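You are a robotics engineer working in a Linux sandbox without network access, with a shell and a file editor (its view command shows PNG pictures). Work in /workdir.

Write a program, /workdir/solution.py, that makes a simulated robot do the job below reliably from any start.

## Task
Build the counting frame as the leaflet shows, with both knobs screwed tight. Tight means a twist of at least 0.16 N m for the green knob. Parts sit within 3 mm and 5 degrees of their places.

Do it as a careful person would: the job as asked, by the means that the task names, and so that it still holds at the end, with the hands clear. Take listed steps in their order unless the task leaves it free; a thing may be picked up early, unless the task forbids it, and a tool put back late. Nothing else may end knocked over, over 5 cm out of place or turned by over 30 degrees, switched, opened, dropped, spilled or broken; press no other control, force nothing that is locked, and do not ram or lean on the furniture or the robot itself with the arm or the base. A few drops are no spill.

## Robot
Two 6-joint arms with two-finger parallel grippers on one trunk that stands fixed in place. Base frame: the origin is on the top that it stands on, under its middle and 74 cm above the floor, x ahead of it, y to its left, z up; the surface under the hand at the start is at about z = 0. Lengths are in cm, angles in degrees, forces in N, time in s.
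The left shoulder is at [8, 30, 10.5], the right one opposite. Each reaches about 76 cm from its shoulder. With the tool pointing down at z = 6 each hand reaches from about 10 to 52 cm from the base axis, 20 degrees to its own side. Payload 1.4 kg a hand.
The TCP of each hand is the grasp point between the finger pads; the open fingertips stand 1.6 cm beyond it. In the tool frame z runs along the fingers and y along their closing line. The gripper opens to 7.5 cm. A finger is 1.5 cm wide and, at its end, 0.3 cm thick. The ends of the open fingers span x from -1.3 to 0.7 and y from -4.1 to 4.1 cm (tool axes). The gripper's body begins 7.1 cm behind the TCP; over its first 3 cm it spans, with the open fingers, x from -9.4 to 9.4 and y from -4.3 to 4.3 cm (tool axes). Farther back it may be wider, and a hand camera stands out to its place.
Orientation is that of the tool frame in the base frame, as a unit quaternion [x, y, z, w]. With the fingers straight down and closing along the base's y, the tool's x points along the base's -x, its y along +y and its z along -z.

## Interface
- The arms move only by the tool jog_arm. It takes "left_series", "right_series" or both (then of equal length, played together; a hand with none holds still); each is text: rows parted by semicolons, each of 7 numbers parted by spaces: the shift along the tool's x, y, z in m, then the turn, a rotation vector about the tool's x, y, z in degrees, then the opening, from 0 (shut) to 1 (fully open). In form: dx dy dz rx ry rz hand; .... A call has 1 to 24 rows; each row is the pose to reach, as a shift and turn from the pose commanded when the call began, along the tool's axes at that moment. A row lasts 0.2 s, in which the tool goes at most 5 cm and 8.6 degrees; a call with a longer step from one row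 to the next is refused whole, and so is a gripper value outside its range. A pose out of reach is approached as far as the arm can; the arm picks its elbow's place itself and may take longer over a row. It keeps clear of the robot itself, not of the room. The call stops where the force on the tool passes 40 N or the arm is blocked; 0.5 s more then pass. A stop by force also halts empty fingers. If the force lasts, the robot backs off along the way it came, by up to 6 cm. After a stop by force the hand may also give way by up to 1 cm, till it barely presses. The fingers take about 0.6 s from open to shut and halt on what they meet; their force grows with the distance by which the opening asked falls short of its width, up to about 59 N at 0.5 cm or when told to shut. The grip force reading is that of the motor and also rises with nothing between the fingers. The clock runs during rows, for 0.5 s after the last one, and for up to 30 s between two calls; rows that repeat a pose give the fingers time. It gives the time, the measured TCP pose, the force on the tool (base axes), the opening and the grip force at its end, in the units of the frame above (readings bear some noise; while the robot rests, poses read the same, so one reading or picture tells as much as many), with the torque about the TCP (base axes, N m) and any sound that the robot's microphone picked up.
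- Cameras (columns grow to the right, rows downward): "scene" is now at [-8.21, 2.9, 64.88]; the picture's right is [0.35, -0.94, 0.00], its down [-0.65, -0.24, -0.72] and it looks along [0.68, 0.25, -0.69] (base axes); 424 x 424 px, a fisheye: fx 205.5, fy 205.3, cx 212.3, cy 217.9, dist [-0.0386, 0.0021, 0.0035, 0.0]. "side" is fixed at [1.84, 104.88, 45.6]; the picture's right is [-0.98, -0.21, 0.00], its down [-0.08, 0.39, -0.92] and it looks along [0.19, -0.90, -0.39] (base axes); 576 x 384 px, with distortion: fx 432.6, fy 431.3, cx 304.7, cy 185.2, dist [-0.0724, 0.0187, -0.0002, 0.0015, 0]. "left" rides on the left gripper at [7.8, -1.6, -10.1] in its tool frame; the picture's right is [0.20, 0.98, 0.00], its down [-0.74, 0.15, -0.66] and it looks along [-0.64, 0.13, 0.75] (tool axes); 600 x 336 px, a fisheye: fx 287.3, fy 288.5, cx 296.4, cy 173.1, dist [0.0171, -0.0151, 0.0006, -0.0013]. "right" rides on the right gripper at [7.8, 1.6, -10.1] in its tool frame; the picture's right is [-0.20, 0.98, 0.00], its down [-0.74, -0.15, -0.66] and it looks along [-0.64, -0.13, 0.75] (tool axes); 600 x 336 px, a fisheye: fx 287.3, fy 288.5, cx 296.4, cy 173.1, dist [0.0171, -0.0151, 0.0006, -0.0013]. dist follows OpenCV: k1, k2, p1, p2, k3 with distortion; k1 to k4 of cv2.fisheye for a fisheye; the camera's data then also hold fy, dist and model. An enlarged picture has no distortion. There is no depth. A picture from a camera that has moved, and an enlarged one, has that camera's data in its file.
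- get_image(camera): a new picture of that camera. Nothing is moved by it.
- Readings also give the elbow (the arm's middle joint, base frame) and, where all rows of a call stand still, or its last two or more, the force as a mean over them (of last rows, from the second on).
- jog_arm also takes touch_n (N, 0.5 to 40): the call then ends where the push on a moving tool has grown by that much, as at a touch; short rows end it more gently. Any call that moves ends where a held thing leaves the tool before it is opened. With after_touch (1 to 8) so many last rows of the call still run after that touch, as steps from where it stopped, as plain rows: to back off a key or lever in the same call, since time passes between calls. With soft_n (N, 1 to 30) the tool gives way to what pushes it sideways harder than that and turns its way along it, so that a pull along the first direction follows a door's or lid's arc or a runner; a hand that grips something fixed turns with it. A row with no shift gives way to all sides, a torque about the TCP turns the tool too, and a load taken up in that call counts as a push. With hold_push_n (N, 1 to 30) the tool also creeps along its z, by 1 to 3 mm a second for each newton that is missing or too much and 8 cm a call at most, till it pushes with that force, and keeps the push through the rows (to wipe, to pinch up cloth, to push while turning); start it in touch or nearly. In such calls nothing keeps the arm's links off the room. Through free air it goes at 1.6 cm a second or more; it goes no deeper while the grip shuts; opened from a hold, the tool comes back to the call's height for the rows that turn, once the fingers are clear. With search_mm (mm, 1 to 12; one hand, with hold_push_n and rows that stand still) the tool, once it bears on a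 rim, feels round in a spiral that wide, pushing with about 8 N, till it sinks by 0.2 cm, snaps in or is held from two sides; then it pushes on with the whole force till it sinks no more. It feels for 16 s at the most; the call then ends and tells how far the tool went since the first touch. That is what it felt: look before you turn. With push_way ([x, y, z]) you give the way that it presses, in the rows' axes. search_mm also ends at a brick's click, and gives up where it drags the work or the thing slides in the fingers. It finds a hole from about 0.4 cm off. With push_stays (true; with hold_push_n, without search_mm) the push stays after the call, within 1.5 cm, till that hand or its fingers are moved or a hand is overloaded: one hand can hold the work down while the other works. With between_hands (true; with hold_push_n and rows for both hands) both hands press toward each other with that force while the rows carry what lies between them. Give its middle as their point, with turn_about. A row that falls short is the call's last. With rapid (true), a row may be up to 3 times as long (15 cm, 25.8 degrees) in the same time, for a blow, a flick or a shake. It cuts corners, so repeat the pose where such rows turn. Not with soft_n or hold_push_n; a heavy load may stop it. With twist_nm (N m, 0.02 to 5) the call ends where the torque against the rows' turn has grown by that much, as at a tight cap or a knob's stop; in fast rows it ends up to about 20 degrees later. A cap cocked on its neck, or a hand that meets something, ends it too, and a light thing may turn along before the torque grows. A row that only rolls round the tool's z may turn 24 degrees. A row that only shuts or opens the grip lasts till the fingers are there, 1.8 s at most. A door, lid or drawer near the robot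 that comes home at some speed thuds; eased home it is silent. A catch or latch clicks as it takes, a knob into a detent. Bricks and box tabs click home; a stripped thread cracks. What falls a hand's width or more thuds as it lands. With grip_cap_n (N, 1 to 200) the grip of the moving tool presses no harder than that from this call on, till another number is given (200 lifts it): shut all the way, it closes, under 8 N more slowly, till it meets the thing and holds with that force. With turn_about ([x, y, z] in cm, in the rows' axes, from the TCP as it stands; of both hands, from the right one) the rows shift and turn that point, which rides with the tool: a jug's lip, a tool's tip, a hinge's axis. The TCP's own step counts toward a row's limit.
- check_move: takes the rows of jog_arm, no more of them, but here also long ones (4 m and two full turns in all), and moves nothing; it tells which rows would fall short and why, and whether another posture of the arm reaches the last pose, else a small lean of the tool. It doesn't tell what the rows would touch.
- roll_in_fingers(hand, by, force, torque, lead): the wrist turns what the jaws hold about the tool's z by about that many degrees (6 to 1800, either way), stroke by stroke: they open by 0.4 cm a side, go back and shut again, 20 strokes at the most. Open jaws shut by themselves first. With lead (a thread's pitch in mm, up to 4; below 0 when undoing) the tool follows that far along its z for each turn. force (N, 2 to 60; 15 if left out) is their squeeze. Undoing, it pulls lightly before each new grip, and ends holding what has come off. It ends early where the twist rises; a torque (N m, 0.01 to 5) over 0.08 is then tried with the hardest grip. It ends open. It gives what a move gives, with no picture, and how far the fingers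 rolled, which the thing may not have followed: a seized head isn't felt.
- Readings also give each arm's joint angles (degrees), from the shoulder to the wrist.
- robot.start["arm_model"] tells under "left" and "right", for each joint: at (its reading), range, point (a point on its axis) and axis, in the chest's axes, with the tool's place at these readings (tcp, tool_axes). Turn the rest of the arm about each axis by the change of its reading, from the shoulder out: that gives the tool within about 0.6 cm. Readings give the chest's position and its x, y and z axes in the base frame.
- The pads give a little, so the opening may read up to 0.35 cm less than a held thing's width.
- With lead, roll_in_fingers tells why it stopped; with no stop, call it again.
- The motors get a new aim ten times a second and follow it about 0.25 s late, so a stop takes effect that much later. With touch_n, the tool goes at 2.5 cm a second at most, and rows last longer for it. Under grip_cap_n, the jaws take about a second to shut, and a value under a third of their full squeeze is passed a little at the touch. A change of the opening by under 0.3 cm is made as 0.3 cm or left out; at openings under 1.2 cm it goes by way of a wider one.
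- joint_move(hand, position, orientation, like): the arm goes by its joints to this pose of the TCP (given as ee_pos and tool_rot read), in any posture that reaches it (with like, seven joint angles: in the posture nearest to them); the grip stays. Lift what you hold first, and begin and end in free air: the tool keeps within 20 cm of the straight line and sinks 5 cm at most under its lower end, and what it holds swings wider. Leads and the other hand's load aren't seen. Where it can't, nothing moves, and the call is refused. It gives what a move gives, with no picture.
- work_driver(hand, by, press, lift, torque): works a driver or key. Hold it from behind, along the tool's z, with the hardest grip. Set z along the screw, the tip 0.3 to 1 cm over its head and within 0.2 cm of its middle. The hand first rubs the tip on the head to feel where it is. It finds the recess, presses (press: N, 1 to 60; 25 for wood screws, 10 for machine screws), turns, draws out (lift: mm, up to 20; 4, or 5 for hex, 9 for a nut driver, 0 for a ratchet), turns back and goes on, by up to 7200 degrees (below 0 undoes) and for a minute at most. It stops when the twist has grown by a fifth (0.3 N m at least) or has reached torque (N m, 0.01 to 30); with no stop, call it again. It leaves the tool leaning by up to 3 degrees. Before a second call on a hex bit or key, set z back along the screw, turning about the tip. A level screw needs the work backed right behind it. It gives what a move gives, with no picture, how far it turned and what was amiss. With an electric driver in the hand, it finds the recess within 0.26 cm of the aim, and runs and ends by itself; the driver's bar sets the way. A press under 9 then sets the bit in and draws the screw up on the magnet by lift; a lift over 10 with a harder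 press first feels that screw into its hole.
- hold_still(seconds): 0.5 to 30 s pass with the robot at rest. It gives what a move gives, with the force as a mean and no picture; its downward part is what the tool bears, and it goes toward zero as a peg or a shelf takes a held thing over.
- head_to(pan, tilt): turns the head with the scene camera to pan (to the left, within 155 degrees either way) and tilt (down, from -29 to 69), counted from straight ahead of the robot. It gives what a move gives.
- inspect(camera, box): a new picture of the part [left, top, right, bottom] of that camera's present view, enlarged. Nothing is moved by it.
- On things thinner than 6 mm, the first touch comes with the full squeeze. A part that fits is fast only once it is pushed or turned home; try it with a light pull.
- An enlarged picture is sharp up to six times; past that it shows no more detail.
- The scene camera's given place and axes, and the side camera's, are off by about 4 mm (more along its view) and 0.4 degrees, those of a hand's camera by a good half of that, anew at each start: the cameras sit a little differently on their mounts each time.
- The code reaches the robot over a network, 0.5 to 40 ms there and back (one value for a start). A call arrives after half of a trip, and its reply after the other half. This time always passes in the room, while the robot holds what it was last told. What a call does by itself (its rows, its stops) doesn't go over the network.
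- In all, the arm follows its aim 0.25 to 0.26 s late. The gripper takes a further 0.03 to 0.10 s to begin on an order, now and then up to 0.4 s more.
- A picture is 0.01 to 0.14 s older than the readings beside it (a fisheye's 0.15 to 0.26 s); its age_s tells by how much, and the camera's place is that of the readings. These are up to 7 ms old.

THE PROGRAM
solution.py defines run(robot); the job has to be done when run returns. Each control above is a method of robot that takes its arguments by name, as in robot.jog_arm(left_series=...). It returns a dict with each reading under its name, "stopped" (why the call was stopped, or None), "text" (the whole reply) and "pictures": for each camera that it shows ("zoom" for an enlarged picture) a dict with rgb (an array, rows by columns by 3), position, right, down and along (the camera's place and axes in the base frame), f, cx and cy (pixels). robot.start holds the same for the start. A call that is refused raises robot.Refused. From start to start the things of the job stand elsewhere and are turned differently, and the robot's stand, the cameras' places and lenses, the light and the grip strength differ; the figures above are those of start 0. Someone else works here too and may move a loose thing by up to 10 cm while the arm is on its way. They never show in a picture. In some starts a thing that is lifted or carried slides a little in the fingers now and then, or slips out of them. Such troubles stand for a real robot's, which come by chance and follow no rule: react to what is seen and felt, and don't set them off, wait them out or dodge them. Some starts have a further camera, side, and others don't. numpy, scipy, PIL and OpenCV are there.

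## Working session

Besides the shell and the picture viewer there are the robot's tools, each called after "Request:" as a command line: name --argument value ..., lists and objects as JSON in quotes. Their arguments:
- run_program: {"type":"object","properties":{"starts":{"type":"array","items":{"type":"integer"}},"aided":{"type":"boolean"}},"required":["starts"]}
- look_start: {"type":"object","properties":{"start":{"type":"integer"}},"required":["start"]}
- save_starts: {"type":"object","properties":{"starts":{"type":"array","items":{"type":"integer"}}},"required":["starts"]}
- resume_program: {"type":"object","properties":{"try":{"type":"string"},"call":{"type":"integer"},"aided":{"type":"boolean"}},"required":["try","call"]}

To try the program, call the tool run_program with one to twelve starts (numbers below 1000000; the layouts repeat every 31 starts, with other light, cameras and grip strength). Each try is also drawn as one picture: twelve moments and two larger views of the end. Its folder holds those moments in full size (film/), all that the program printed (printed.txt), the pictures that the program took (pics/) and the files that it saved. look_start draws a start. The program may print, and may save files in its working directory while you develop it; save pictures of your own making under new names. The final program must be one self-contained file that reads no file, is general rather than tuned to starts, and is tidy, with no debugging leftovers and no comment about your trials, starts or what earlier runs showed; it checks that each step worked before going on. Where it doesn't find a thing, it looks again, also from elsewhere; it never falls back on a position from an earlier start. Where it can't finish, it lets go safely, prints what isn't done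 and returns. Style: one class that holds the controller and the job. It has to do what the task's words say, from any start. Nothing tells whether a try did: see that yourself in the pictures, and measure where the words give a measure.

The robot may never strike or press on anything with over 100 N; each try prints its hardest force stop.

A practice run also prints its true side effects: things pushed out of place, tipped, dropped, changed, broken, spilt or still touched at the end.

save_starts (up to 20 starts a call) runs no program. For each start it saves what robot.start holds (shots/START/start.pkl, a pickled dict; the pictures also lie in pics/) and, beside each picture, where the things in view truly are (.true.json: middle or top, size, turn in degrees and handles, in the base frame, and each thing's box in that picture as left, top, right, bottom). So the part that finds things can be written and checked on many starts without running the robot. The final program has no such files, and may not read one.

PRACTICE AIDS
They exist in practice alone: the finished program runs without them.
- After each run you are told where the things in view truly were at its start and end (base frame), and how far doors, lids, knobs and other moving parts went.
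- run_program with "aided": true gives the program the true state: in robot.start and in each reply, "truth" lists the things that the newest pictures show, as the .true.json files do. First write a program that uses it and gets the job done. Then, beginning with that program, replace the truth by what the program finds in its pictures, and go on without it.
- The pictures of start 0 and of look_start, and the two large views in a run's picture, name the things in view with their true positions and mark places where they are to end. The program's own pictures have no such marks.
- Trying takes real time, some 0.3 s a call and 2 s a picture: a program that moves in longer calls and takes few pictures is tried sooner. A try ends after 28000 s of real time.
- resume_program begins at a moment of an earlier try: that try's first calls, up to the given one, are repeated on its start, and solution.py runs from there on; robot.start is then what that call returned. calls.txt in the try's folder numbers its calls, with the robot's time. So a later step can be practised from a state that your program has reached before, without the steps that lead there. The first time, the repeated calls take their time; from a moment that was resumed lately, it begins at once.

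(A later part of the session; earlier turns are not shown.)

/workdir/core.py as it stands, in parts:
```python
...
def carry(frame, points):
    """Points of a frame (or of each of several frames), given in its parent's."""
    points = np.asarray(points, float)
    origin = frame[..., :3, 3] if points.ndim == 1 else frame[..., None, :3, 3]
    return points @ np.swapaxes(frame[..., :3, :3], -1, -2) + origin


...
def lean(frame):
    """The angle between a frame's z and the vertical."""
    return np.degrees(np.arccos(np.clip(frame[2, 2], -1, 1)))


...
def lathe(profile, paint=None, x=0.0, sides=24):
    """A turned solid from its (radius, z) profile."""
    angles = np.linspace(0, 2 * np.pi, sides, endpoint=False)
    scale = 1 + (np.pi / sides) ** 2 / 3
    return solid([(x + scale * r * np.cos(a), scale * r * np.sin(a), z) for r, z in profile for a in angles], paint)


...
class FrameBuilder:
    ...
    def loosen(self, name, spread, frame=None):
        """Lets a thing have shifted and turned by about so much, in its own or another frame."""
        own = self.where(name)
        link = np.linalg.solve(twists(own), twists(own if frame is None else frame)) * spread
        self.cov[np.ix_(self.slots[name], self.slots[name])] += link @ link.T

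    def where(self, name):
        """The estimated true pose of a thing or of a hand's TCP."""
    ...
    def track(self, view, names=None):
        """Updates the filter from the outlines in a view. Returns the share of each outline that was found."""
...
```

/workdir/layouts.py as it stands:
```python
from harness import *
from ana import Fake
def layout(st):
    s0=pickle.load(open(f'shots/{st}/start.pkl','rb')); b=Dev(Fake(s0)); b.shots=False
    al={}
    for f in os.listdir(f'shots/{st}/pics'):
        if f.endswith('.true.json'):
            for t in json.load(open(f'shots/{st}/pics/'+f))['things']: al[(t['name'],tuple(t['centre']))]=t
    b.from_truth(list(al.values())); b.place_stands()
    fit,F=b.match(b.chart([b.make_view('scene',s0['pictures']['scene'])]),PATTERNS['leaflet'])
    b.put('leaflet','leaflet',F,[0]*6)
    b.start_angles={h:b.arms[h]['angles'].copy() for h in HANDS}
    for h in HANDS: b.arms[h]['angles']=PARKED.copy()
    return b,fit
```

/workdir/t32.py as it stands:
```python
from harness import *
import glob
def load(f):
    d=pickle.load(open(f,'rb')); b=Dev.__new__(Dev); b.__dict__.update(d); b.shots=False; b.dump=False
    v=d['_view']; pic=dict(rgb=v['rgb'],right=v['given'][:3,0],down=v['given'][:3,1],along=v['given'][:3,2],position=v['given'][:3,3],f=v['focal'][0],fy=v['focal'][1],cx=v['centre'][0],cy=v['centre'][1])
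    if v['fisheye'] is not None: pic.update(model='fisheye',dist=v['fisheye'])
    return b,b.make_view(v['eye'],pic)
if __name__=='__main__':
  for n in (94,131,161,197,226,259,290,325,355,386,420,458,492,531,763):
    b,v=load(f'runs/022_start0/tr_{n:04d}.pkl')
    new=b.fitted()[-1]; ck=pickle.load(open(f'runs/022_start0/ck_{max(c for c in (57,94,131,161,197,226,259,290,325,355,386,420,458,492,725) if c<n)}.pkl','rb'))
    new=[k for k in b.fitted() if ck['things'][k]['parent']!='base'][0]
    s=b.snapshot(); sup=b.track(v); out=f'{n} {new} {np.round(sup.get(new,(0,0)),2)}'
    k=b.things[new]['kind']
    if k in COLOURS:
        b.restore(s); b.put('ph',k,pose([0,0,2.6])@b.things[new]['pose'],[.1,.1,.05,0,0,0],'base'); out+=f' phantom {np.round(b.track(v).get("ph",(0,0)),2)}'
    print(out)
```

```bash
cd /workdir && cat harness.py; cat t51.py; cat t50.py
```

```text
"""development aids: logging, truth, overlays"""
import sys, time, pickle, json, os
sys.path.insert(0,'/workdir')
from core import *
import core
np.set_printoptions(precision=2,suppress=True,linewidth=170)
class Link:
    def __init__(s,robot):
        s._r=robot; s.start=robot.start; s.Refused=robot.Refused; s.n=0; s.log=[]; s.truth=robot.start.get('truth'); s.t=0
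    def __getattr__(s,name):
        def call(**k):
            t0=time.time(); r=getattr(s._r,name)(**k); s.n+=1; r['real']=time.time()-t0; r['wall']=time.time()
            if r.get('truth'): s.truth=r['truth']
            s.t=r.get('t',s.t)
            s.log.append((s.n,name,k,{a:b for a,b in r.items() if a not in('pictures',)}))
            if name in('jog_arm','joint_move','roll_in_fingers'):
                extra=[l for l in r['text'].split('\n') if not l.startswith(('left_','right_','chest','head','t:','truth')) and 'allow a turn' not in l and 'stops so far' not in l and 'mean' not in l]
                if extra or r['stopped']: print(f'  [{s.n}] !!',r['stopped'],extra)
            return r
        return call
class Dev(FrameBuilder):
    shots=True
    def __init__(s,robot,resume=None):
        link=robot if isinstance(robot,Link) else Link(robot)
        if resume:
            d=pickle.load(open(resume,'rb')); link.n=d.pop('_n'); s.__dict__.update(d); s.robot=link; s.turned={-9.8:0,9.8:0}|s.turned; s.__dict__.setdefault('setbacks',0); [a.setdefault('engaged',False) for a in s.arms.values()]
        else: super().__init__(link)
    def checkpoint(s,tag):
        d={k:v for k,v in s.__dict__.items() if k!='robot'}; d['_n']=s.robot.n
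        pickle.dump(d,open(f'ck_{s.robot.n}.pkl','wb')); print(f'== {tag}: call {s.robot.n} t={s.robot.t}')
    def save(s): pickle.dump(s.robot.log,open('log.pkl','wb'))
    def overlay(s,view,names=None):
        im=np.clip(view['rgb'][:,:,::-1],0,255).astype(np.uint8).copy()
        e=s.outline(view,names or [n for n in s.things if n in s.slots])
        for u in s.project(view,s.where(view['eye']+' eye'),e['points']): cv2.circle(im,tuple(int(x) for x in np.round(u*8)),6,(255,0,255),-1,cv2.LINE_AA,3)
        return im
    def track(s,view,names=None,**k):
        if getattr(s,'dump',False):
            pickle.dump({k:v for k,v in s.__dict__.items() if k!='robot'}|{'_n':s.robot.n,'_names':names,'_view':{k:(v.astype(np.uint8) if k=='rgb' else v) for k,v in view.items() if k in('rgb','eye','given','focal','centre','fisheye')}},open(f'tr_{s.robot.n:04d}.pkl','wb'))
        r=super().track(view,names,**k)
        if s.shots: cv2.imwrite(f'ov_{s.robot.n:04d}_{view["eye"]}.jpg',s.overlay(view,names),[1,88])
        return r
    def from_truth(s,tr,noise=0):
        cnt={}; rods=[]; beads=[]
        for t in tr:
            n=t['name']; c=np.array(t['centre'],float); y=t['yaw']
            if 'base' in n: s.put('base','base',upright([c[0],c[1],0],y),[.1,.1,0,0,0,.5])
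            elif 'rail' in n: s.put('rail','rail',upright([c[0],c[1],0],y),[.1,.1,0,0,0,.5])
            elif 'tray' in n: pass
            elif 'rod' in n: rods.append((c,y))
            else:
                k='knob' if 'knob' in n else n.split()[0]; cnt[k]=cnt.get(k,0)+1
                s.put(f'{k} {cnt[k]}',k,upright(c),[.1,.1,0,0,0,0])
                if k!='knob': beads.append((c,y))
        if beads: m=np.mean([c for c,y in beads],0); s.put('tray','tray',upright([m[0],m[1],0],beads[0][1]),[0]*6)
        m=np.mean([c for c,y in rods],0); s.put('holder','holder',upright([m[0],m[1],0],heading(rods[-1][0]-rods[0][0])),[0]*6)
        for i,(c,y) in enumerate(rods): s.put(f'rod {i+1}','rod',upright([c[0],c[1],.5]),[.3,.3,0,2,2,0])
    def true_of(s,name):
        w=s.where(name); kind=s.things[name]['kind']; key={'base':'base','rail':'rail','rod':'rod','knob':'knob'}.get(kind,kind)
        c=carry(w,{'base':[0,0,9.3],'rail':[0,0,.85],'rod':[0,0,8]}.get(kind,[0,0,0]))
        ts=[t for t in s.robot.truth or [] if key in t['name']]
        if not ts: return None
        t=min(ts,key=lambda t:np.linalg.norm(c-t['centre']))
        return f"{name}: true {t['centre']} yaw {t['yaw']} tilt {t['tilt']} | est-true {c-t['centre']} lean {lean(w):.1f}"

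class T(Dev):
    """prints what happens"""
    focus='base'; t0=time.time(); allswings=False; skip=()
    def steps_left(s): return [x for x in super().steps_left() if not any(k in x[0] for k in s.skip)]
    def say(s,*a): print(f'  [{s.robot.n}]',*a,flush=True)
    def truth_of(s,name):
        if name not in s.things: return ''
        r=s.true_of(name); return r or ''
    def track(s,view,names=None):
        a={n:s.where(n)[:3,3] for n in(s.focus,'base') if n in s.things}
        sup=super().track(view,names)
        s.say('see',view['eye'],f'f{view["focal"][0]:.0f}',' '.join(f'{k}:{v[0]:.2f}/{v[1]}'+(f' {s.where(k)[:3,3]-a[k]}' if k in a else '') for k,v in sorted(sup.items()) if k in a or v[0]<.25 and v[1]>10))
        return sup
    def explain(s,views,names,scales):
        log=[]; a={n:s.where(n)[:3,3] for n in names}
        def tr(view,_=None):
            r=FrameBuilder.track(s,view); log.append(' '.join(f'{r.get(n,(0,0))[0]:.2f}/{r.get(n,(0,0))[1]}' for n in names)); return r
        s.pre_dump(views[0],names); s.track=tr; r=None
        try: r=super().explain(views,names,scales); return r
        finally:
            del s.track; view=views[0]; cv2.imwrite(f'ov_{s.robot.n:04d}_{view["eye"]}.jpg',s.overlay(view),[1,88]); k=len(views)
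            s.say('confirm',view['eye'],names,' | '.join(' + '.join(log[i:i+k]) for i in range(0,len(log),k)),*[s.where(n)[:3,3]-a[n] for n in names],'MOVED '+r[0] if r and r[0] else '')
    def pre_dump(s,view,doubts):
        if getattr(s,'dump',False): pickle.dump({k:v for k,v in s.__dict__.items() if k!='robot'}|{'_n':s.robot.n,'_doubts':doubts,'_view':{k:(v.astype(np.uint8) if k=='rgb' else v) for k,v in view.items() if k in('rgb','eye','given','focal','centre','fisheye')}},open(f'tr_{s.robot.n:04d}.pkl','wb'))
    def shows(s,view,name):
        r=s.track(view).get(name,(0,0)); s.say('shows',view['eye'],name,np.round(r,2)); return r[1]>=6 and r[0]>.3
    def err(s,hand,goal):
        w=s.where(hand); return f'{w[:3,3]-goal[:3,3]} rot {turn_vector(w[:3,:3]@goal[:3,:3].T).round(1)}'
    def settle(s,hand,posture,points,within):
        n=s.robot.n; e=s.astray(hand,posture,points); super().settle(hand,posture,points,within); s.say(f'settle x{s.robot.n-n} {e:.2f} -> {s.astray(hand,posture,points):.2f}')
    def nod(s,hand,angle):
        r=super().nod(hand,angle); s.say(f'nod short {r:.2f} F',s.reading[hand+'_wrist_force'],s.truth_of(s.focus)); return r
    def glide(s,hand,goal,*a,**k):
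        r=super().glide(hand,goal,*a,**k); s.say('glide',s.err(hand,goal),'F',s.reading[hand+'_wrist_force']); return r
    def travel(s,hand,goal):
        t=time.time(); super().travel(hand,goal); s.say('travel',hand,s.err(hand,goal) if np.ndim(goal)==2 else '',s.arms[hand]['angles'].round(),round(time.time()-t,1))
    def approach(s,hand,name,tool):
        s.focus=name; print('APPROACH',hand,name,tool[:3,3],'tilt',round(180-lean(tool))); super().approach(hand,name,tool); s.say('at',s.truth_of(name))
    def take(s,hand,name,tool):
        super().take(hand,name,tool); s.say('taken: width',s.width(hand),'grip',s.things[name]['pose'][:3,3],s.truth_of(name))
    def poise(s,hand,*a):
        r=super().poise(hand,*a); s.say('poised',s.truth_of(s.focus),'| base',s.truth_of('base').split('|')[-1]); return r
    def swing(s,hand,point,grip,az,**k):
        r=super().swing(hand,point,grip,az,**k)
        if 'push' in k or s.allswings: s.say('swing',k.get('push'),round(s.turned.get(s.things[s.focus]['pose'][0,3],0)),r,np.round([az[0],az[-1]]),'M',s.reading[hand+'_torque'],'F',s.reading[hand+'_wrist_force'],f'z {s.where(s.focus)[2,3]:.2f}',s.truth_of(s.focus).split(': ')[-1],s.truth_of('base').split(': ')[-1].split('|')[0])
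        return r
    def enter(s,hand,goal,plan,spots,press):
        n=[0]
        def p(*a): n[0]+=1; return press(*a)
        try: super().enter(hand,goal,plan,spots,p)
        finally:
            if n[0]>1: print('NOTE tries',n[0])
    def take_stock(s):
        if not s.__dict__.pop('resumed',False): super().take_stock()
    def survey(s):
        super().survey(); print('SURVEY wanting',s.wanting())
        for n in s.named(*HANDLING): print('    ',s.truth_of(n) or (n,s.where(n)[:3,3]))
    def step(s,f,*a):
        s.checkpoint(f'{f.__name__}{a} real {time.time()-s.t0:.0f}'); f(*a); print('  done',s.truth_of(s.focus))
    def fit_rod(s,*a): s.step(super().fit_rod,*a)
    def thread_bead(s,*a): s.step(super().thread_bead,*a)
    def fit_rail(s,*a): s.step(super().fit_rail,*a)
    def start_knob(s,*a): s.step(super().start_knob,*a)
    def tighten(s,*a): s.step(super().tighten,*a)
    def shift_base(s,*a): s.step(super().shift_base,*a)
class Tee:
    def __init__(s): s.f=open('log.txt','w'); s.o=sys.stdout; s.buf=''; s.last=''
    def write(s,t):
        s.f.write(t); s.buf+=t
        while '\n' in s.buf:
            l,s.buf=s.buf.split('\n',1)
            if l.startswith('=='): s.last=l[3:].split(' real')[0]+' @'+l.split('call ')[-1].split()[0]
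            if l.startswith(('Setback','Not done','The counting','real time','NOTE')) or '!!' in l and 'heard: thud' not in l: s.o.write(f'{l[:170]} [{s.last}]\n')
    def flush(s): s.f.flush()
def go(robot,resume=None,dump=False,skip=(),cls=None):
    sys.stdout=tee=Tee()
    d=(cls or T)(robot,resume=resume); d.dump=dump; d.skip=skip
    try:
        if resume: d.resumed=True; d.work(); d.finish()
        else: d.build()
    finally:
        d.save(); print('real time',round(time.time()-T.t0),'calls',d.robot.n,'t',d.robot.t); tee.flush(); sys.stdout=tee.o

def go_fresh(robot,start,dump=True,cls=None,turned=None):
    """resume an unlogged try: a new controller, from the saved start and the present readings"""
    link=Link(robot); now=robot.start; link.start=pickle.load(open(f'/workdir/shots/{start}/start.pkl','rb'))
    d=(cls or T)(link); d.dump=dump; link.truth=now.get('truth')
    for h in HANDS: d.track(d.make_view(h,link.start['pictures'][h]),[h+' finger+',h+' finger-'])
    d.take_reading(now)
    for h,a in d.arms.items(): a['command']=d.read_pose(h); a['opening']=d.width(h)
    d.picture('scene')
    try:
        for h in HANDS: d.withdraw(h); d.park(h)
        d.turn_head([25,5,0]); d.picture('scene'); t=[t for t in link.truth if 'base' in t['name']][0]
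        d.put('base','base',upright([*t['centre'][:2],0],t['yaw']),[.7,.7,0,0,0,2])
        for kind,x,z in PLACES: d.put_on_base(d.spare_name(kind),kind,x,z)
        d.take_stock(); d.turned.update(turned or {}); d.resumed=True; d.work(); d.finish()
    finally:
        d.save(); print('real time',round(time.time()-T.t0),'calls',d.robot.n,'t',d.robot.t)
from t32 import *
for f,h in (('runs/028_start10/tr_0668.pkl','right'),('runs/036_start13/tr_0505.pkl','right'),('runs/036_start13/tr_0592.pkl','right'),('runs/036_start8/tr_0495.pkl','left')):
    b,v=load(f); q=b.true_angles(h); limbs,tool=b.arm_balls(h,q,4.6); T=tool[0]
    print(f,q.round(),b.where(h)[:3,3],'tool x',b.where(h)[:3,0],'z',b.where(h)[:3,2])
    for part in SHAPES['footing'][1:2]:
        d=b.distance(np.eye(4),part,T[:,:3])-T[:,3]; o=np.argsort(d)[:4]; print('  foot',[(int(i),T[i,:3].round(1).tolist(),round(d[i],2)) for i in o])
    L=b.arm_balls('right',b.true_angles('right'))[0][0,:9]
    g=np.linalg.norm(T[:,None,:3]-L[:,:3],axis=2)-T[:,None,3]-L[:,3]; i,j=np.unravel_index(g.argmin(),g.shape); print('  arm',i,j,g.min(),T[i],L[j])
from layouts import *
for st in range(31):
    if not os.path.exists(f'shots/{st}'): continue
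    b,_=layout(st); out=[]
    for n in b.named('knob','rail',*COLOURS):
        w=b.where(n)
        if min(np.hypot(w[0,3]-6,abs(w[1,3])-30),np.hypot(*w[:2,3])+4)>17: continue
        k=b.things[n]['kind']; tools,costs=b.options(k,w,n); i=np.unravel_index(costs.argmin(),costs.shape); h=HANDS[i[0]]
        if costs.min()>1.2: out.append(f"{n} {w[:2,3]} {h} tilt {BALL_TILTS[i[1]]} cost {costs.min():.1f} n {np.isfinite(costs).sum()}")
    print(st,*out,sep=' | ')
```

```bash
cd /workdir && sed -n 1,200p runs/036_start2/log.txt | grep -v "^     " | cut -c1-220 | sed -n 1,70p; cat t32.py mont.py; ls runs/036_start2 | head -50
```

```text
  [1] see left f287 
  [2] glide [-0.21  0.04  0.13] rot [0.  0.1 0. ] F [-1.4, -1.2, -3.4]
  [3] glide [-0.07 -0.08  0.12] rot [-0.1 -0.6 -0.1] F [-0.4, -0.5, -3.4]
  [4] see right f287 
  [5] glide [0.16 0.08 0.19] rot [ 0.2 -0.7 -0. ] F [1.8, 0.6, -2.5]
  [6] glide [ 0.03 -0.05  0.24] rot [-0.  -0.3  0.1] F [-0.4, 1.4, -1.7]
  [7] glide [-0.03 -0.15 -0.03] rot [-0.4  0.  -0.2] F [-4.2, 0.6, -5.2]
  [8] glide [-0.03  0.01 -0.01] rot [ 0.   0.2 -0.1] F [-6.3, -0.1, -6.0]
  [10] travel left  [-140.   15.   62.   80.   90.   -1.] 3.4
  [12] travel right  [-140.   15.   63.   80.   90.   -0.] 3.6
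  [23] see scene f913 base:0.74/436 [-0.4   0.06  0.  ]
  [23] see scene f913 base:0.74/425 [-0.04  0.    0.  ] rod 1:0.02/47
  [23] shows scene rod 1 [ 0.02 47.  ]
  [23] see scene f206 base:0.40/140 [ 0.03 -0.26  0.  ]
  [23] see scene f382 base:0.79/13 [ 0.01  0.02 -0.  ]
  [23] see scene f457 base:0.75/242 [ 0.01  0.09 -0.  ]
  [23] see scene f380 
  [23] see scene f526 base:0.76/43 [-0.03  0.02 -0.  ]
  [23] see scene f593 base:0.76/299 [ 0.    0.01 -0.  ]
  [23] see scene f516 
SURVEY wanting []
== shift_base() real 26: call 23 t=28.0
  done base: true [29.1, 1.7, 9.3] yaw -72.0 tilt 0 | est-true [-0.31 -0.14 -0.  ] lean 0.0
== fit_rod('rod', -5.0, 0.7) real 28: call 23 t=28.0
APPROACH right rod 1 [ 47.28 -17.13  15.14] tilt 26
  [25] travel right [-0.13  0.34  0.19] rot [ 0.2 -0.1  0.4] [ 22.  22.  63.  72. 104.  34.] 5.7
  [26] confirm right ('rod 1',) 0.55/57 | 0.55/57 [0.1  0.05 0.  ] 
  [27] glide [-0.02 -0.04 -0.07] rot [-0.1 -0.1 -0. ] F [-9.0, -1.5, -3.8]
  [28] confirm right ('rod 1',) 0.52/68 | 0.58/68 [-0.06 -0.03 -0.  ] 
  [29] glide [ 0.03  0.02 -0.03] rot [ 0.2 -0.1 -0.1] F [0.6, 1.0, 2.8]
  [29] at rod 1: true [47.6, -17.1, 8.5] yaw -105.0 tilt 4 | est-true [ 0.4  -0.08 -0.06] lean 1.2
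  [30] see right f287 rod 1:0.58/79 [-0.06  0.01 -0.  ]
  [32] glide [-0.25  0.11 -0.6 ] rot [0.3 1.5 0.3] F [-9.7, -3.1, -8.2]
  [33] confirm right ('rod 1',) 0.61/52 | 0.61/53 [-0.51 -0.15 -0.2 ] 
  [33] taken: width 0.86 grip [ 6.25 -0.03 13.37] rod 1: true [47.3, -16.9, 11.1] yaw -105.0 tilt 5 | est-true [-0.1  -0.18 -0.28] lean 2.7
  [35] travel right [-0.44 -0.01 -0.63] rot [-0.7  1.2  0.2] [58. 23. 61. 72. 85. -6.] 5.3
  [36] confirm right ('rod 1', 'base') 0.71/54 0.42/134 | 0.72/53 0.42/134 | 0.71/54 0.42/134 [0.14 0.12 0.32] [ 0.11 -0.11  0.  ] 
  [41] settle x4 0.55 -> 0.40
  [42] see right f287 base:0.44/141 [0.02 0.03 0.  ] rod 1:0.68/54 [-0.42  0.02  0.08]
  [43] see right f1360 base:0.32/235 [-0.01  0.02  0.  ] rail:0.20/59 rod 1:0.74/187 [-0.17 -0.22 -0.  ]
  [44] see scene f1179 base:0.53/367 [-0.03  0.06  0.  ] rod 1:0.78/57 [-0.18 -0.21  0.03]
  [49] settle x4 0.88 -> 0.71
  [50] see right f287 base:0.44/142 [0.01 0.01 0.  ] rod 1:0.66/53 [-0.13 -0.06 -0.  ]
  [51] see right f1366 base:0.33/235 [0. 0. 0.] rail:0.15/70 rod 1:0.76/185 [-0.01  0.   -0.01]
  [52] see scene f1181 base:0.56/369 [0.01 0.   0.  ] rod 1:0.75/55 [-0.   -0.02  0.01]
  [57] settle x4 0.84 -> 0.64
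  [58] see right f287 base:0.45/141 [0. 0. 0.] rod 1:0.65/53 [-0.08 -0.01  0.01]
  [59] see right f1367 base:0.34/238 [0. 0. 0.] rail:0.16/75 rod 1:0.75/186 [-0.01  0.01 -0.  ]
  [60] see scene f1181 base:0.57/371 [0.01 0.   0.  ] rod 1:0.73/55 [-0.   -0.02  0.01]
  [65] settle x4 0.71 -> 0.57
  [66] see right f287 base:0.46/142 [0. 0. 0.] rod 1:0.61/53 [-0.05 -0.03 -0.02]
  [67] see right f1368 base:0.35/238 [0. 0. 0.] rail:0.16/73 rod 1:0.72/185 [-0.   -0.   -0.01]
  [68] see scene f1181 base:0.57/370 [0.01 0.   0.  ] rod 1:0.73/54 [-0.01 -0.02  0.01]
  [68] poised rod 1: true [27.1, 6.1, 11.7] yaw -27.0 tilt 0 | est-true [-0.16 -0.1  -0.22] lean 0.5 | base  est-true [-0.15 -0.15 -0.  ] lean 0.0
  [69] nod short 0.85 F [-6.3, -7.6, 1.8] rod 1: true [27.1, 6.2, 11.3] yaw -27.0 tilt 1 | est-true [-0.15 -0.09 -0.38] lean 0.9
  [70] glide [0.01 0.02 0.16] rot [0.1 0.  0. ] F [-6.2, -5.4, -6.2]
  [71] confirm right ('rod 1', 'base') 0.62/53 0.48/128 | 0.64/53 0.48/128 | 0.62/53 0.48/128 [0.05 0.02 0.05] [ 0.01 -0.01  0.  ] 
  [76] settle x4 0.56 -> 0.44
  [77] see right f287 base:0.45/142 [ 0.01 -0.   -0.  ] rod 1:0.63/53 [-0.11 -0.08 -0.03]
  [78] see right f1368 base:0.36/237 [-0.01  0.01  0.  ] rail:0.17/73 rod 1:0.69/185 [-0.  0. -0.]
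  [79] see scene f1179 base:0.57/376 [0.01 0.01 0.  ] rod 1:0.68/54 [-0.   -0.02  0.01]
  [83] settle x4 0.57 -> 0.56
  [84] see right f287 base:0.46/140 [ 0. -0.  0.] rod 1:0.59/53 [-0.04  0.02 -0.01]
  [85] see right f1368 base:0.36/236 [0. 0. 0.] rail:0.19/75 rod 1:0.71/186 [ 0.    0.   -0.01]
  [86] see scene f1181 base:0.57/375 [-0. -0.  0.] rod 1:0.64/55 [-0.01 -0.03  0.01]
  [90] settle x4 0.56 -> 0.51
  [91] see right f287 base:0.45/141 [0. 0. 0.] rod 1:0.60/53 [-0.03  0.01 -0.  ]
  [92] see right f1368 base:0.35/239 [0. 0. 0.] rail:0.20/75 rod 1:0.70/186 [ 0.   -0.   -0.01]
  [93] see scene f1181 base:0.58/374 [ 0. -0. -0.] rod 1:0.63/55 [-0.01 -0.03  0.01]
  [97] settle x4 0.54 -> 0.49
from harness import *
import glob
def load(f):
    d=pickle.load(open(f,'rb')); b=Dev.__new__(Dev); b.__dict__.update(d); b.shots=False; b.dump=False
    v=d['_view']; pic=dict(rgb=v['rgb'],right=v['given'][:3,0],down=v['given'][:3,1],along=v['given'][:3,2],position=v['given'][:3,3],f=v['focal'][0],fy=v['focal'][1],cx=v['centre'][0],cy=v['centre'][1])
    if v['fisheye'] is not None: pic.update(model='fisheye',dist=v['fisheye'])
    return b,b.make_view(v['eye'],pic)
if __name__=='__main__':
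  for n in (94,131,161,197,226,259,290,325,355,386,420,458,492,531,763):
    b,v=load(f'runs/022_start0/tr_{n:04d}.pkl')
    new=b.fitted()[-1]; ck=pickle.load(open(f'runs/022_start0/ck_{max(c for c in (57,94,131,161,197,226,259,290,325,355,386,420,458,492,725) if c<n)}.pkl','rb'))
    new=[k for k in b.fitted() if ck['things'][k]['parent']!='base'][0]
    s=b.snapshot(); sup=b.track(v); out=f'{n} {new} {np.round(sup.get(new,(0,0)),2)}'
    k=b.things[new]['kind']
    if k in COLOURS:
        b.restore(s); b.put('ph',k,pose([0,0,2.6])@b.things[new]['pose'],[.1,.1,.05,0,0,0],'base'); out+=f' phantom {np.round(b.track(v).get("ph",(0,0)),2)}'
    print(out)
import cv2,numpy as np,glob,sys
def mont(fs,cols,w,out='/tmp/a.png',label=True):
    ims=[]
    for f in fs:
        i=cv2.imread(f) if isinstance(f,str) else f
        h=int(round(i.shape[0]*w/i.shape[1]))
        i=cv2.resize(i,(w,h),interpolation=cv2.INTER_CUBIC if w>i.shape[1] else cv2.INTER_AREA)
        if label and isinstance(f,str): cv2.putText(i,'/'.join(f.split('/')[-3::2]),(3,14),0,0.45,(0,255,255),1)
        ims.append(i)
    rows=[]
    for k in range(0,len(ims),cols):
        r=ims[k:k+cols]; H=max(i.shape[0] for i in r)
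        R=np.zeros((H,w*cols,3),np.uint8)
        for j,i in enumerate(r): R[:i.shape[0],j*w:(j+1)*w]=i
        rows.append(R)
    cv2.imwrite(out,np.vstack(rows))
if __name__=='__main__':
    mont(sys.argv[3:],int(sys.argv[1]),int(sys.argv[2]))
calls.txt
ck_23.pkl
ck_244.pkl
ck_439.pkl
ck_671.pkl
ck_780.pkl
ck_788.pkl
film
film.png
log.pkl
log.txt
ov_0001_left.jpg
ov_0004_right.jpg
ov_0023_scene.jpg
ov_0026_right.jpg
ov_0028_right.jpg
ov_0030_right.jpg
ov_0033_right.jpg
ov_0036_right.jpg
ov_0042_right.jpg
ov_0043_right.jpg
ov_0044_scene.jpg
ov_0050_right.jpg
ov_0051_right.jpg
ov_0052_scene.jpg
ov_0058_right.jpg
ov_0059_right.jpg
ov_0060_scene.jpg
ov_0066_right.jpg
ov_0067_right.jpg
ov_0068_scene.jpg
ov_0071_right.jpg
ov_0077_right.jpg
ov_0078_right.jpg
ov_0079_scene.jpg
ov_0084_right.jpg
ov_0085_right.jpg
ov_0086_scene.jpg
ov_0091_right.jpg
ov_0092_right.jpg
ov_0093_scene.jpg
ov_0098_right.jpg
ov_0099_right.jpg
ov_0100_scene.jpg
ov_0103_right.jpg
ov_0109_right.jpg
ov_0110_right.jpg
ov_0111_scene.jpg
ov_0116_right.jpg
ov_0117_right.jpg
```

```bash
cd /workdir && ls runs/036_start2/pics | head -30; python3 mont.py 2 700 runs/036_start2/ov_0030_right.jpg runs/036_start2/ov_0033_right.jpg runs/036_start2/ov_0036_right.jpg runs/036_start2/ov_0023_scene.jpg
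```

```text
000_left.json
000_left.png
000_right.json
000_right.png
000_scene.json
000_scene.png
000_side.json
000_side.png
001_left.json
001_left.png
004_right.json
004_right.png
019_scene.json
019_scene.png
020_scene.json
020_scene.png
021_zoom.json
021_zoom.png
022_zoom.json
022_zoom.png
023_zoom.json
023_zoom.png
024_zoom.json
024_zoom.png
025_zoom.json
025_zoom.png
026_zoom.json
026_zoom.png
027_zoom.json
027_zoom.png
```

View /tmp/a.png

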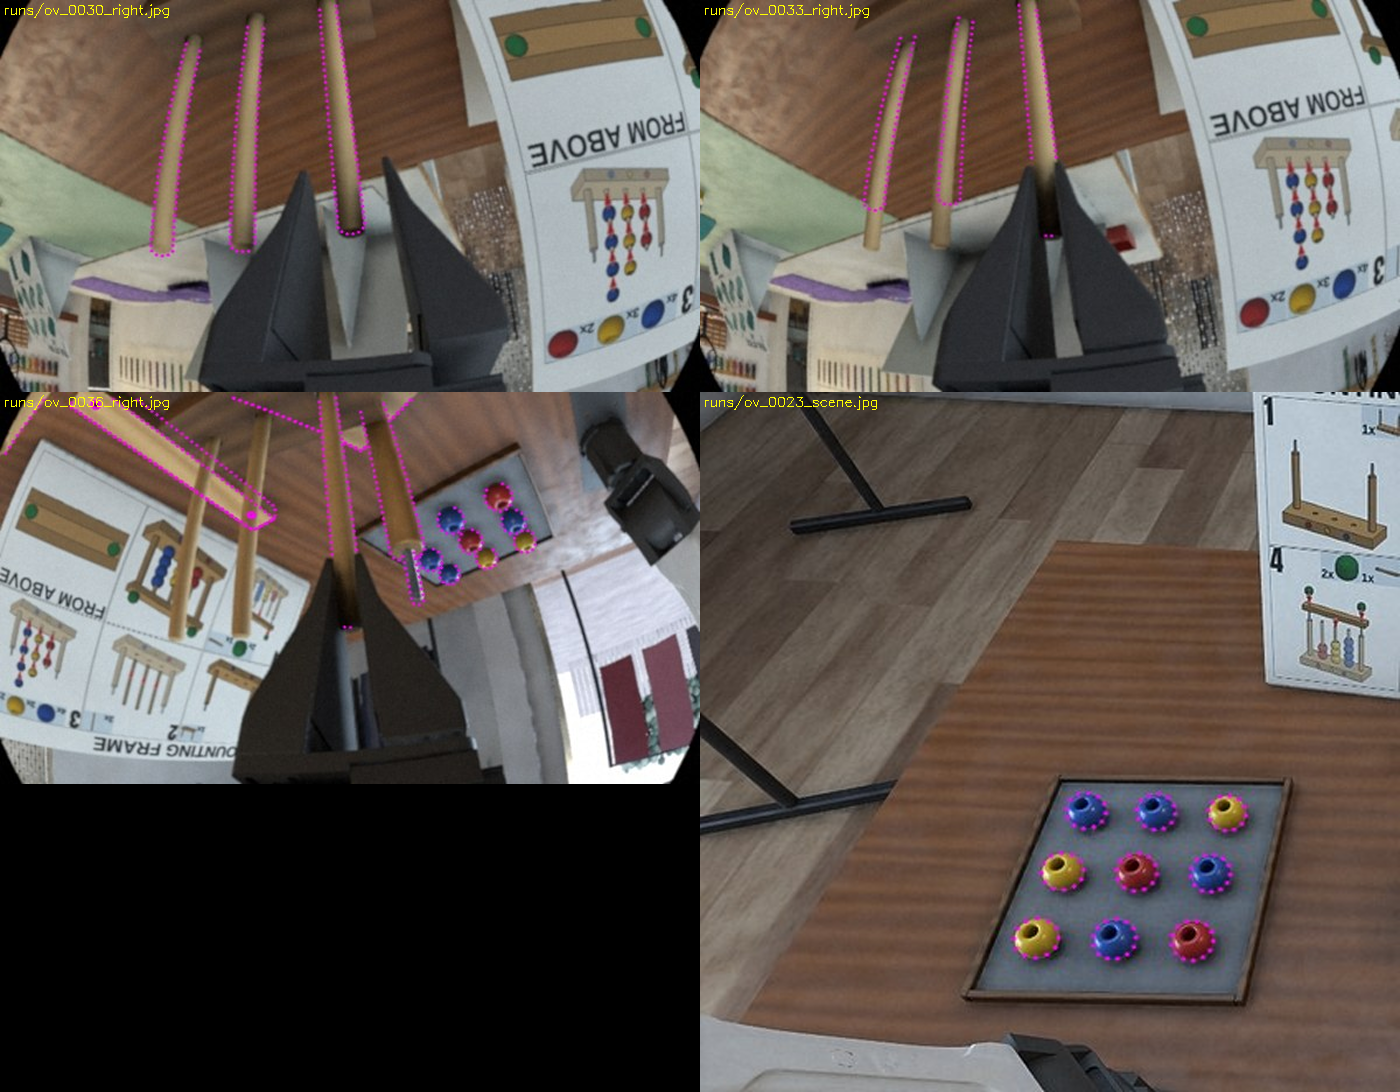

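```bash
cd /workdir && cat > t52.py <<'E'
from t32 import *
import re
ST=[lathe([(0.5, HOLDER_TOP-HOLDER_FLOOR+0.1), (0.5, ROD_LENGTH - 0.15), (0.35, ROD_LENGTH)], 'wood')]
class C(Dev):
    def placed_solids(s):
        fr={n:s.where(n) for n in s.things}
        return [(n,fr[n],p) for n,t in s.things.items() for p in (ST if t['kind']=='rod' and t['parent'] is None else SHAPES[t['kind']])]
for run in sorted(glob.glob('runs/036_*')):
    L=open(run+'/log.txt').read()
    for m in re.finditer(r'\[(\d+)\] at (rod \d): true (\[.*?\]) yaw \S+ tilt (\d+)',L):
        n=int(m[1]); name=m[2]; c=np.array(eval(m[3]))
        fs=[f for f in sorted(glob.glob(run+'/tr_*.pkl')) if n-4<=int(f[-8:-4])<=n+1]
        out=f'{run[5:]} {n} tilt {m[4]}'
        for cls in (Dev,C):
            b,v=load(fs[-1]); b.__class__=cls
            b.loosen(name,[.5,.5,0,2.5,2.5,0])
            b.track(v); w=b.where(name); out+=f' | lean {lean(w):.1f} {np.degrees(w[:2,2]).round(1)} err {(carry(w,[0,0,8])-c)[:2]}'
        print(out)
        if n>150: break
E
python3 t52.py
```

```text
036_start11 28 tilt 0 | lean 0.2 [-0.2 -0.1] err [0.8  0.02] | lean 0.2 [-0.1 -0.1] err [0.79 0.01]
036_start11 59 tilt 0 | lean 0.4 [-0.3 -0.2] err [ 0.62 -0.03] | lean 0.3 [-0.2 -0.2] err [ 0.61 -0.04]
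036_start11 90 tilt 0 | lean 0.3 [-0.3 -0.2] err [ 0.68 -0.  ] | lean 0.3 [-0.3 -0.2] err [ 0.68 -0.  ]
036_start13 29 tilt 0 | lean 0.2 [ 0.2 -0.1] err [-0.07 -0.12] | lean 0.3 [ 0.2 -0.1] err [-0.07 -0.12]
036_start13 56 tilt 0 | lean 0.4 [ 0.3 -0.3] err [ 0.12 -0.07] | lean 0.4 [ 0.3 -0.3] err [ 0.12 -0.07]
036_start13 86 tilt 0 | lean 0.6 [ 0.5 -0.2] err [ 0.17 -0.12] | lean 0.6 [ 0.6 -0.2] err [ 0.17 -0.12]
036_start2 29 tilt 4 | lean 2.8 [ 1.8 -2.1] err [ 0.61 -0.17] | lean 2.5 [ 1.5 -2. ] err [ 0.58 -0.17]
036_start5 26 tilt 0 | lean 0.1 [ 0.1 -0. ] err [0.46 0.4 ] | lean 0.1 [0.1 0. ] err [0.43 0.41]
036_start5 57 tilt 0 | lean 1.9 [-1.9  0.5] err [0.47 0.1 ] | lean 1.9 [-1.8  0.5] err [0.48 0.09]
036_start5 90 tilt 4 | lean 4.1 [ 2.3 -3.4] err [0.08 0.27] | lean 4.1 [ 2.4 -3.4] err [0.07 0.27]
036_start7 26 tilt 0 | lean 0.2 [0.2 0.1] err [0.25 0.17] | lean 0.3 [-0.3  0.1] err [0.33 0.15]
036_start7 80 tilt 0 | lean 0.0 [0. 0.] err [0.36 0.23] | lean 0.6 [-0.5  0.1] err [0.42 0.21]
036_start7 112 tilt 0 | lean 0.3 [0.3 0. ] err [0.33 0.15] | lean 0.3 [0.3 0. ] err [0.34 0.15]
036_start8 30 tilt 0 | lean 0.4 [0.3 0.2] err [0.13 0.04] | lean 0.5 [0.5 0.1] err [0.16 0.03]
036_start8 71 tilt 0 | lean 0.2 [0.2 0. ] err [-0.08 -0.04] | lean 0.1 [ 0.1 -0. ] err [-0.09 -0.04]
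036_start8 96 tilt 0 | lean 1.9 [1.7 0.7] err [0.12 0.03] | lean 1.9 [1.7 0.7] err [0.12 0.02]
```

```bash
cd /workdir && for r in runs/036_start2 runs/036_start5 runs/036_start8; do grep -E "^ +rod|at rod|taken.*rod" $r/log.txt | head -9 | cut -c1-170; echo; done; grep -h "at rod" runs/0[23]*/log.txt runs/0[23]*/printed.txt 2>/dev/null | grep -o "tilt [0-9]*" | sort | uniq -c
```

```text
     rod 1: true [47.6, -17.1, 8.5] yaw -105.0 tilt 4 | est-true [ 0.33 -0.07 -0.06] lean 1.1
     rod 2: true [45.1, -25.4, 8.5] yaw -104.0 tilt 4 | est-true [-0.08  0.11 -0.14] lean 1.7
     rod 3: true [46.5, -21.5, 8.5] yaw -105.0 tilt 4 | est-true [ 0.32 -0.04 -0.01] lean 0.9
  [29] at rod 1: true [47.6, -17.1, 8.5] yaw -105.0 tilt 4 | est-true [ 0.4  -0.08 -0.06] lean 1.2
  [33] taken: width 0.86 grip [ 6.25 -0.03 13.37] rod 1: true [47.3, -16.9, 11.1] yaw -105.0 tilt 5 | est-true [-0.1  -0.18 -0.28] lean 2.7
     rod 1: true [19.0, -58.8, 25.7] yaw -155.0 tilt 7 | est-true [ 0.11 -0.36 -1.75] lean 7.1
     rod 2: true [37.9, 4.5, 10.5] yaw -7.0 tilt 14 | est-true [  7.58 -29.94  -2.15] lean 1.9
     rod 3: true [37.9, 4.5, 10.5] yaw -7.0 tilt 14 | est-true [  9.05 -26.08  -2.02] lean 2.0
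     rod 1: true [17.2, -55.7, 25.6] yaw -158.0 tilt 19 | est-true [-0.17 -0.52 -1.42] lean 21.6

     rod 1: true [27.9, -35.9, 8.5] yaw -120.0 tilt 0 | est-true [ 0.57  0.51 -0.07] lean 0.6
     rod 2: true [32.4, -28.1, 8.5] yaw -120.0 tilt 0 | est-true [ 0.62  0.64 -0.03] lean 1.1
     rod 3: true [30.2, -32.4, 8.5] yaw -120.0 tilt 4 | est-true [ 0.9   0.31 -0.01] lean 2.3
  [26] at rod 1: true [27.9, -35.9, 8.5] yaw -120.0 tilt 0 | est-true [ 0.56  0.38 -0.07] lean 0.7
  [30] taken: width 0.88 grip [ 6.31 -0.09 13.45] rod 1: true [27.7, -35.7, 11.7] yaw -120.0 tilt 0 | est-true [ 0.57  0.25 -0.02] lean 0.4
  [57] at rod 2: true [32.4, -28.0, 8.5] yaw -120.0 tilt 0 | est-true [ 0.36  0.19 -0.04] lean 1.1
  [61] taken: width 0.88 grip [ 5.78 -0.01 13.28] rod 2: true [32.3, -28.0, 12.0] yaw -120.0 tilt 1 | est-true [ 0.43  0.12 -0.03] lean 1.3
  [90] at rod 3: true [30.3, -32.3, 8.5] yaw -120.0 tilt 4 | est-true [ 0.18  0.23 -0.02] lean 3.7
  [94] taken: width 0.88 grip [ 5.87 -0.04 13.57] rod 3: true [30.4, -32.4, 11.7] yaw -120.0 tilt 4 | est-true [0.18 0.29 0.03] lean 3.8

     rod 1: true [36.1, -25.7, 8.5] yaw -90.0 tilt 0 | est-true [ 0.11  0.11 -0.03] lean 1.0
     rod 2: true [36.1, -21.2, 8.5] yaw -90.0 tilt 0 | est-true [-0.11  0.17  0.01] lean 0.4
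     rod 3: true [36.1, -16.7, 8.5] yaw -90.0 tilt 0 | est-true [ 0.29 -0.06 -0.1 ] lean 2.8
  [30] at rod 1: true [36.1, -25.7, 8.5] yaw -90.0 tilt 0 | est-true [ 0.32  0.04 -0.03] lean 1.5
  [34] taken: width 0.86 grip [ 4.43 -0.02 12.51] rod 1: true [36.0, -25.7, 11.9] yaw -90.0 tilt 0 | est-true [ 0.24  0.07 -0.07] lean 0.3
  [71] at rod 2: true [36.0, -21.2, 8.5] yaw -90.0 tilt 0 | est-true [0.08 0.   0.01] lean 0.8
  [75] taken: width 0.88 grip [ 5.85  0.07 13.45] rod 2: true [36.0, -21.3, 11.7] yaw -90.0 tilt 0 | est-true [0.07 0.04 0.05] lean 0.6
  [96] at rod 3: true [36.0, -16.7, 8.5] yaw -90.0 tilt 0 | est-true [ 0.01 -0.   -0.12] lean 0.0
  [100] taken: width 0.87 grip [ 4.12 -0.05 12.6 ] rod 3: true [35.9, -16.7, 11.9] yaw -90.0 tilt 0 | est-true [-0.01  0.06 -0.25] lean 0.4

     51 tilt 0
      4 tilt 4
```

```bash
cd /workdir && cat t44.py; grep -n "start_knob" runs/036_start13/log.txt | head; awk '/start_knob.*call 4[6-9]/{f=1} f' runs/036_start13/log.txt | grep -v "^     \|see " | cut -c1-330 | head -70
```

```text
from harness import *
def rows_for(cmd,poses,op):
    st=inverse(cmd)@np.array(poses)
    return '; '.join(' '.join(f'{v:.5f}' for v in [*(s[:3,3]/100),*turn_vector(s[:3,:3]),op/7.5]) for s in st)
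def probe(robot,count):
    b=Dev(robot); b.shots=False
    for h in HANDS: b.attempt(b.rise,h)
    for h in HANDS: b.park(h)
    rng=np.random.default_rng(1); out=[]
    for h in HANDS:
        arm=b.arms[h]; b.travel(h,np.array([0,0,62,84,90,0.])); b.halt(h); start=b.true_angles(h); n=0; t0=time.time()
        while n<count:
            c=[(6,30),(6,-30),(0,0)][rng.integers(3)]; a=rng.uniform(-100,100); r=rng.uniform(6,19)
            p=np.array([c[0]+r*np.cos(np.radians(a)),c[1]+r*np.sin(np.radians(a)),rng.choice([2,2,2,13,19])])
            if p[0]<4 or abs(p[1])>50: continue
            tool=pose(p,tool_rotation(heading(p-arm['points'][0])+rng.uniform(-125,125),rng.uniform(-35,43)))
            ups=pose(np.outer([12,9,6,4,3,2,1,0],UP))@tool
            q,m=b.solve(h,ups)
            if m[-1]<0: continue
            k=int(np.argmax(m>-2)); q=q[k:]; op=4.7
            cl=b.clearance(h,q,op,None,('table',))
            if cl[0]<0 or cl[-1]>6 or cl[-1]<-3: continue
            try: way=b.subdivide(h,b.route(h,q[0]),1)
            except RuntimeError: continue
            way=way[np.linspace(0,len(way)-1,25-len(q)+1).astype(int)[1:-1]]
            qs=np.vstack([way,q]); t=time.time()
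            try: r=robot.check_move(**{h+'_series':rows_for(arm['command'],b.motor_pose(h,qs),op)})
            except robot.Refused as e: print('refused',e); n+=1; continue
            out.append((h,qs,len(q),r['text'],cl)); n+=1
            if n<0: print(round(time.time()-t,2),len(qs),cl,r['text'][:600],[k for k in r])
        print(h,time.time()-t0); b.park(h)
    pickle.dump((out,{k:v for k,v in b.__dict__.items() if k!='robot'}),open('probe.pkl','wb'))
435:== start_knob('knob', -9.8, 19.3) real 675: call 434 t=694.6
475:== start_knob('knob', 9.8, 19.3) real 790: call 489 t=788.6
520:== start_knob('knob', 9.8, 19.3) real 819: call 517 t=814.3
566:== start_knob('knob', 9.8, 19.3) real 846: call 545 t=843.9
613:== start_knob('knob', 9.8, 19.3) real 872: call 574 t=873.3
== start_knob('knob', 9.8, 19.3) real 790: call 489 t=788.6
APPROACH right knob 1 [ 13.58 -37.54   2.33] tilt 15
  [491] travel right [ 0.12 -0.22  0.05] rot [-0.3 -0.4  0.2] [-71. -15. 133.  70.  87.  20.] 3.3
  [492] confirm right ('knob 1',) 0.73/27 | 0.74/27 [ 0. -0.  0.] 
  [493] glide [ 0.19 -0.23  0.18] rot [-0.7 -0.6 -0. ] F [-2.1, -1.7, 1.8]
  [494] confirm right ('knob 1',) 0.74/31 | 0.75/31 [0.01 0.01 0.  ] 
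  [495] !! None ["right hand out of reach, approached as far as the arm can: row 2 (row 2: the arm would meet the robot's body; short by 0.3 cm and 0.0 degrees)"]
  [496] glide [ 0.26 -0.9   1.32] rot [-1.4 -0.5 -0.1] F [-0.2, -0.5, 0.1]
  [497] !! None ["right hand out of reach, approached as far as the arm can: row 1 (row 1: the arm would meet the robot's body; short by 2.9 cm and 3.0 degrees)"]
  [499] !! None ["right hand out of reach, approached as far as the arm can: row 1 (row 1: the arm would meet the robot's body; short by 3.0 cm and 3.0 degrees)"]
  [501] !! None ["right hand out of reach, approached as far as the arm can: row 1 (row 1: the arm would meet the robot's body; short by 3.0 cm and 3.0 degrees)"]
  [503] !! None ["right hand out of reach, approached as far as the arm can: row 1 (row 1: the arm would meet the robot's body; short by 2.9 cm and 3.0 degrees)"]
  [504] settle x8 0.46 -> 0.46
  [504] at knob 1: true [13.5, -37.5, 1.2] yaw 124.0 tilt 0 | est-true [ 0.09 -0.05  0.  ] lean 0.0
Setback: the right hand has not got hold of the knob 1.
  [508] glide [ 0.21  0.03 -0.08] rot [-0.1 -0.2  0.4] F [1.6, 1.0, -3.1]
  [509] travel right  [-139.   14.   62.   75.   91.    2.] 1.9
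  [517] shows scene knob 1 [ 0. 24.]
SURVEY wanting []
== start_knob('knob', 9.8, 19.3) real 819: call 517 t=814.3
APPROACH right knob 1 [ 13.6  -37.19   2.33] tilt 15
  [518] travel right [ 0.09 -0.04 -0.29] rot [-0.3 -0.3  0.3] [-71. -16. 134.  70.  87.  20.] 2.6
  [519] confirm right ('knob 1',) 0.74/28 | 0.74/28 [ 0.25 -0.09  0.  ] 
  [520] glide [ 0.11 -0.15 -0.12] rot [-0.7 -0.1  0.5] F [-2.8, -0.4, 1.6]
  [521] confirm right ('knob 1',) 0.74/32 | 0.76/32 [ 0.02 -0.06  0.  ] 
  [522] !! None ["right hand out of reach, approached as far as the arm can: row 2 (row 2: the arm would meet the robot's body; short by 0.4 cm and 0.0 degrees)"]
  [523] glide [ 0.24 -0.77  1.06] rot [-1.5 -0.7  0.4] F [-0.5, -1.2, -0.1]
  [524] !! None ["right hand out of reach, approached as far as the arm can: row 1 (row 1: the arm would meet the robot's body; short by 2.6 cm and 3.0 degrees)"]
  [526] !! None ["right hand out of reach, approached as far as the arm can: row 1 (row 1: the arm would meet the robot's body; short by 2.6 cm and 3.0 degrees)"]
  [528] !! None ["right hand out of reach, approached as far as the arm can: row 1 (row 1: the arm would meet the robot's body; short by 2.6 cm and 3.0 degrees)"]
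  [530] !! None ["right hand out of reach, approached as far as the arm can: row 1 (row 1: the arm would meet the robot's body; short by 2.8 cm and 3.0 degrees)"]
  [531] settle x8 0.33 -> 0.31
  [532] nod short 0.18 F [-0.3, 0.8, 1.1] knob 1: true [13.7, -37.3, 1.2] yaw 122.0 tilt 0 | est-true [ 0.16 -0.05  0.  ] lean 0.0
  [532] at knob 1: true [13.7, -37.3, 1.2] yaw 122.0 tilt 0 | est-true [ 0.16 -0.05  0.  ] lean 0.0
Setback: the right hand has not got hold of the knob 1.
  [536] glide [ 0.16 -0.08  0.06] rot [-0.9 -0.6  0.1] F [1.7, 2.1, -2.4]
  [537] travel right  [-140.   13.   63.   75.   90.    2.] 1.8
  [545] shows scene knob 1 [ 0. 24.]
SURVEY wanting []
== start_knob('knob', 9.8, 19.3) real 846: call 545 t=843.9
APPROACH right knob 1 [ 13.79 -37.16   2.33] tilt 15
  [546] travel right [ 0.14  0.1  -0.1 ] rot [-0.9 -0.3 -0.4] [-70. -17. 134.  70.  87.  22.] 2.7
  [547] confirm right ('knob 1',) 0.81/27 | 0.83/27 [0.13 0.13 0.  ] 
  [548] glide [ 0.13 -0.18  0.02] rot [-0.9 -0.3 -0.3] F [-1.9, -0.8, 2.8]
  [549] confirm right ('knob 1',) 0.74/31 | 0.73/31 [ 0.   -0.05  0.  ] 
  [550] !! None ["right hand out of reach, approached as far as the arm can: row 2 (row 2: the arm would meet the robot's body; short by 0.4 cm and 0.0 degrees)"]
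  [551] glide [ 0.31 -0.86  1.2 ] rot [-1.9 -0.7 -0.5] F [0.4, -2.0, -0.4]
  [552] !! None ["right hand out of reach, approached as far as the arm can: row 1 (row 1: the arm would meet the robot's body; short by 2.8 cm and 3.0 degrees)"]
  [554] !! None ["right hand out of reach, approached as far as the arm can: row 1 (row 1: the arm would meet the robot's body; short by 2.7 cm and 3.0 degrees)"]
  [556] !! None ["right hand out of reach, approached as far as the arm can: row 1 (row 1: the arm would meet the robot's body; short by 2.7 cm and 3.0 degrees)"]
  [558] !! None ["right hand out of reach, approached as far as the arm can: row 1 (row 1: the arm would meet the robot's body; short by 2.7 cm and 3.0 degrees)"]
  [559] settle x8 0.38 -> 0.37
  [560] !! None ["right hand out of reach, approached as far as the arm can: row 1 (row 1: the arm would meet the robot's body; short by 0.3 cm and 2.0 degrees)"]
  [561] nod short 0.27 F [-0.6, 0.1, 0.6] knob 1: true [13.8, -37.1, 1.2] yaw 122.0 tilt 0 | est-true [0.12 0.01 0.  ] lean 0.0
  [561] at knob 1: true [13.8, -37.1, 1.2] yaw 122.0 tilt 0 | est-true [0.12 0.01 0.  ] lean 0.0
Setback: the right hand has not got hold of the knob 1.
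  [565] glide [ 0.02  0.09 -0.17] rot [-0.1 -0.   0.4] F [1.5, 2.3, -2.5]
  [566] travel right  [-139.   14.   62.   75.   91.    1.] 1.7
  [574] shows scene knob 1 [ 0. 24.]
SURVEY wanting []
== start_knob('knob', 9.8, 19.3) real 872: call 574 t=873.3
APPROACH right knob 1 [ 14.37 -36.91   2.33] tilt 15
  [575] travel right [-0.    0.03 -0.21] rot [-0.1 -0.3  0.5] [-68. -16. 134.  70.  87.  23.] 2.5
  [576] confirm right ('knob 1',) 0.79/28 | 0.79/28 [ 0.04 -0.    0.  ] 
  [577] glide [ 0.05  0.12 -0.26] rot [-0.2  0.   0.6] F [-2.1, -1.3, 2.3]
  [578] confirm right ('knob 1',) 0.71/32 | 0.73/32 [ 0.03 -0.02  0.  ] 
  [579] !! None ["right hand out of reach, approached as far as the arm can: row 2 (row 2: the arm would meet the robot's body; short by 0.4 cm and 0.0 degrees)"]
  [580] glide [ 0.24 -0.31  0.67] rot [-0.7 -0.3  1. ] F [-0.8, -0.2, -0.3]
  [581] !! None ["right hand out of reach, approached as far as the arm can: row 1 (row 1: the arm would meet the robot's body; short by 2.3 cm and 3.0 degrees)"]
  [583] !! None ["right hand out of reach, approached as far as the arm can: row 1 (row 1: the arm would meet the robot's body; short by 2.3 cm and 3.0 degrees)"]
```

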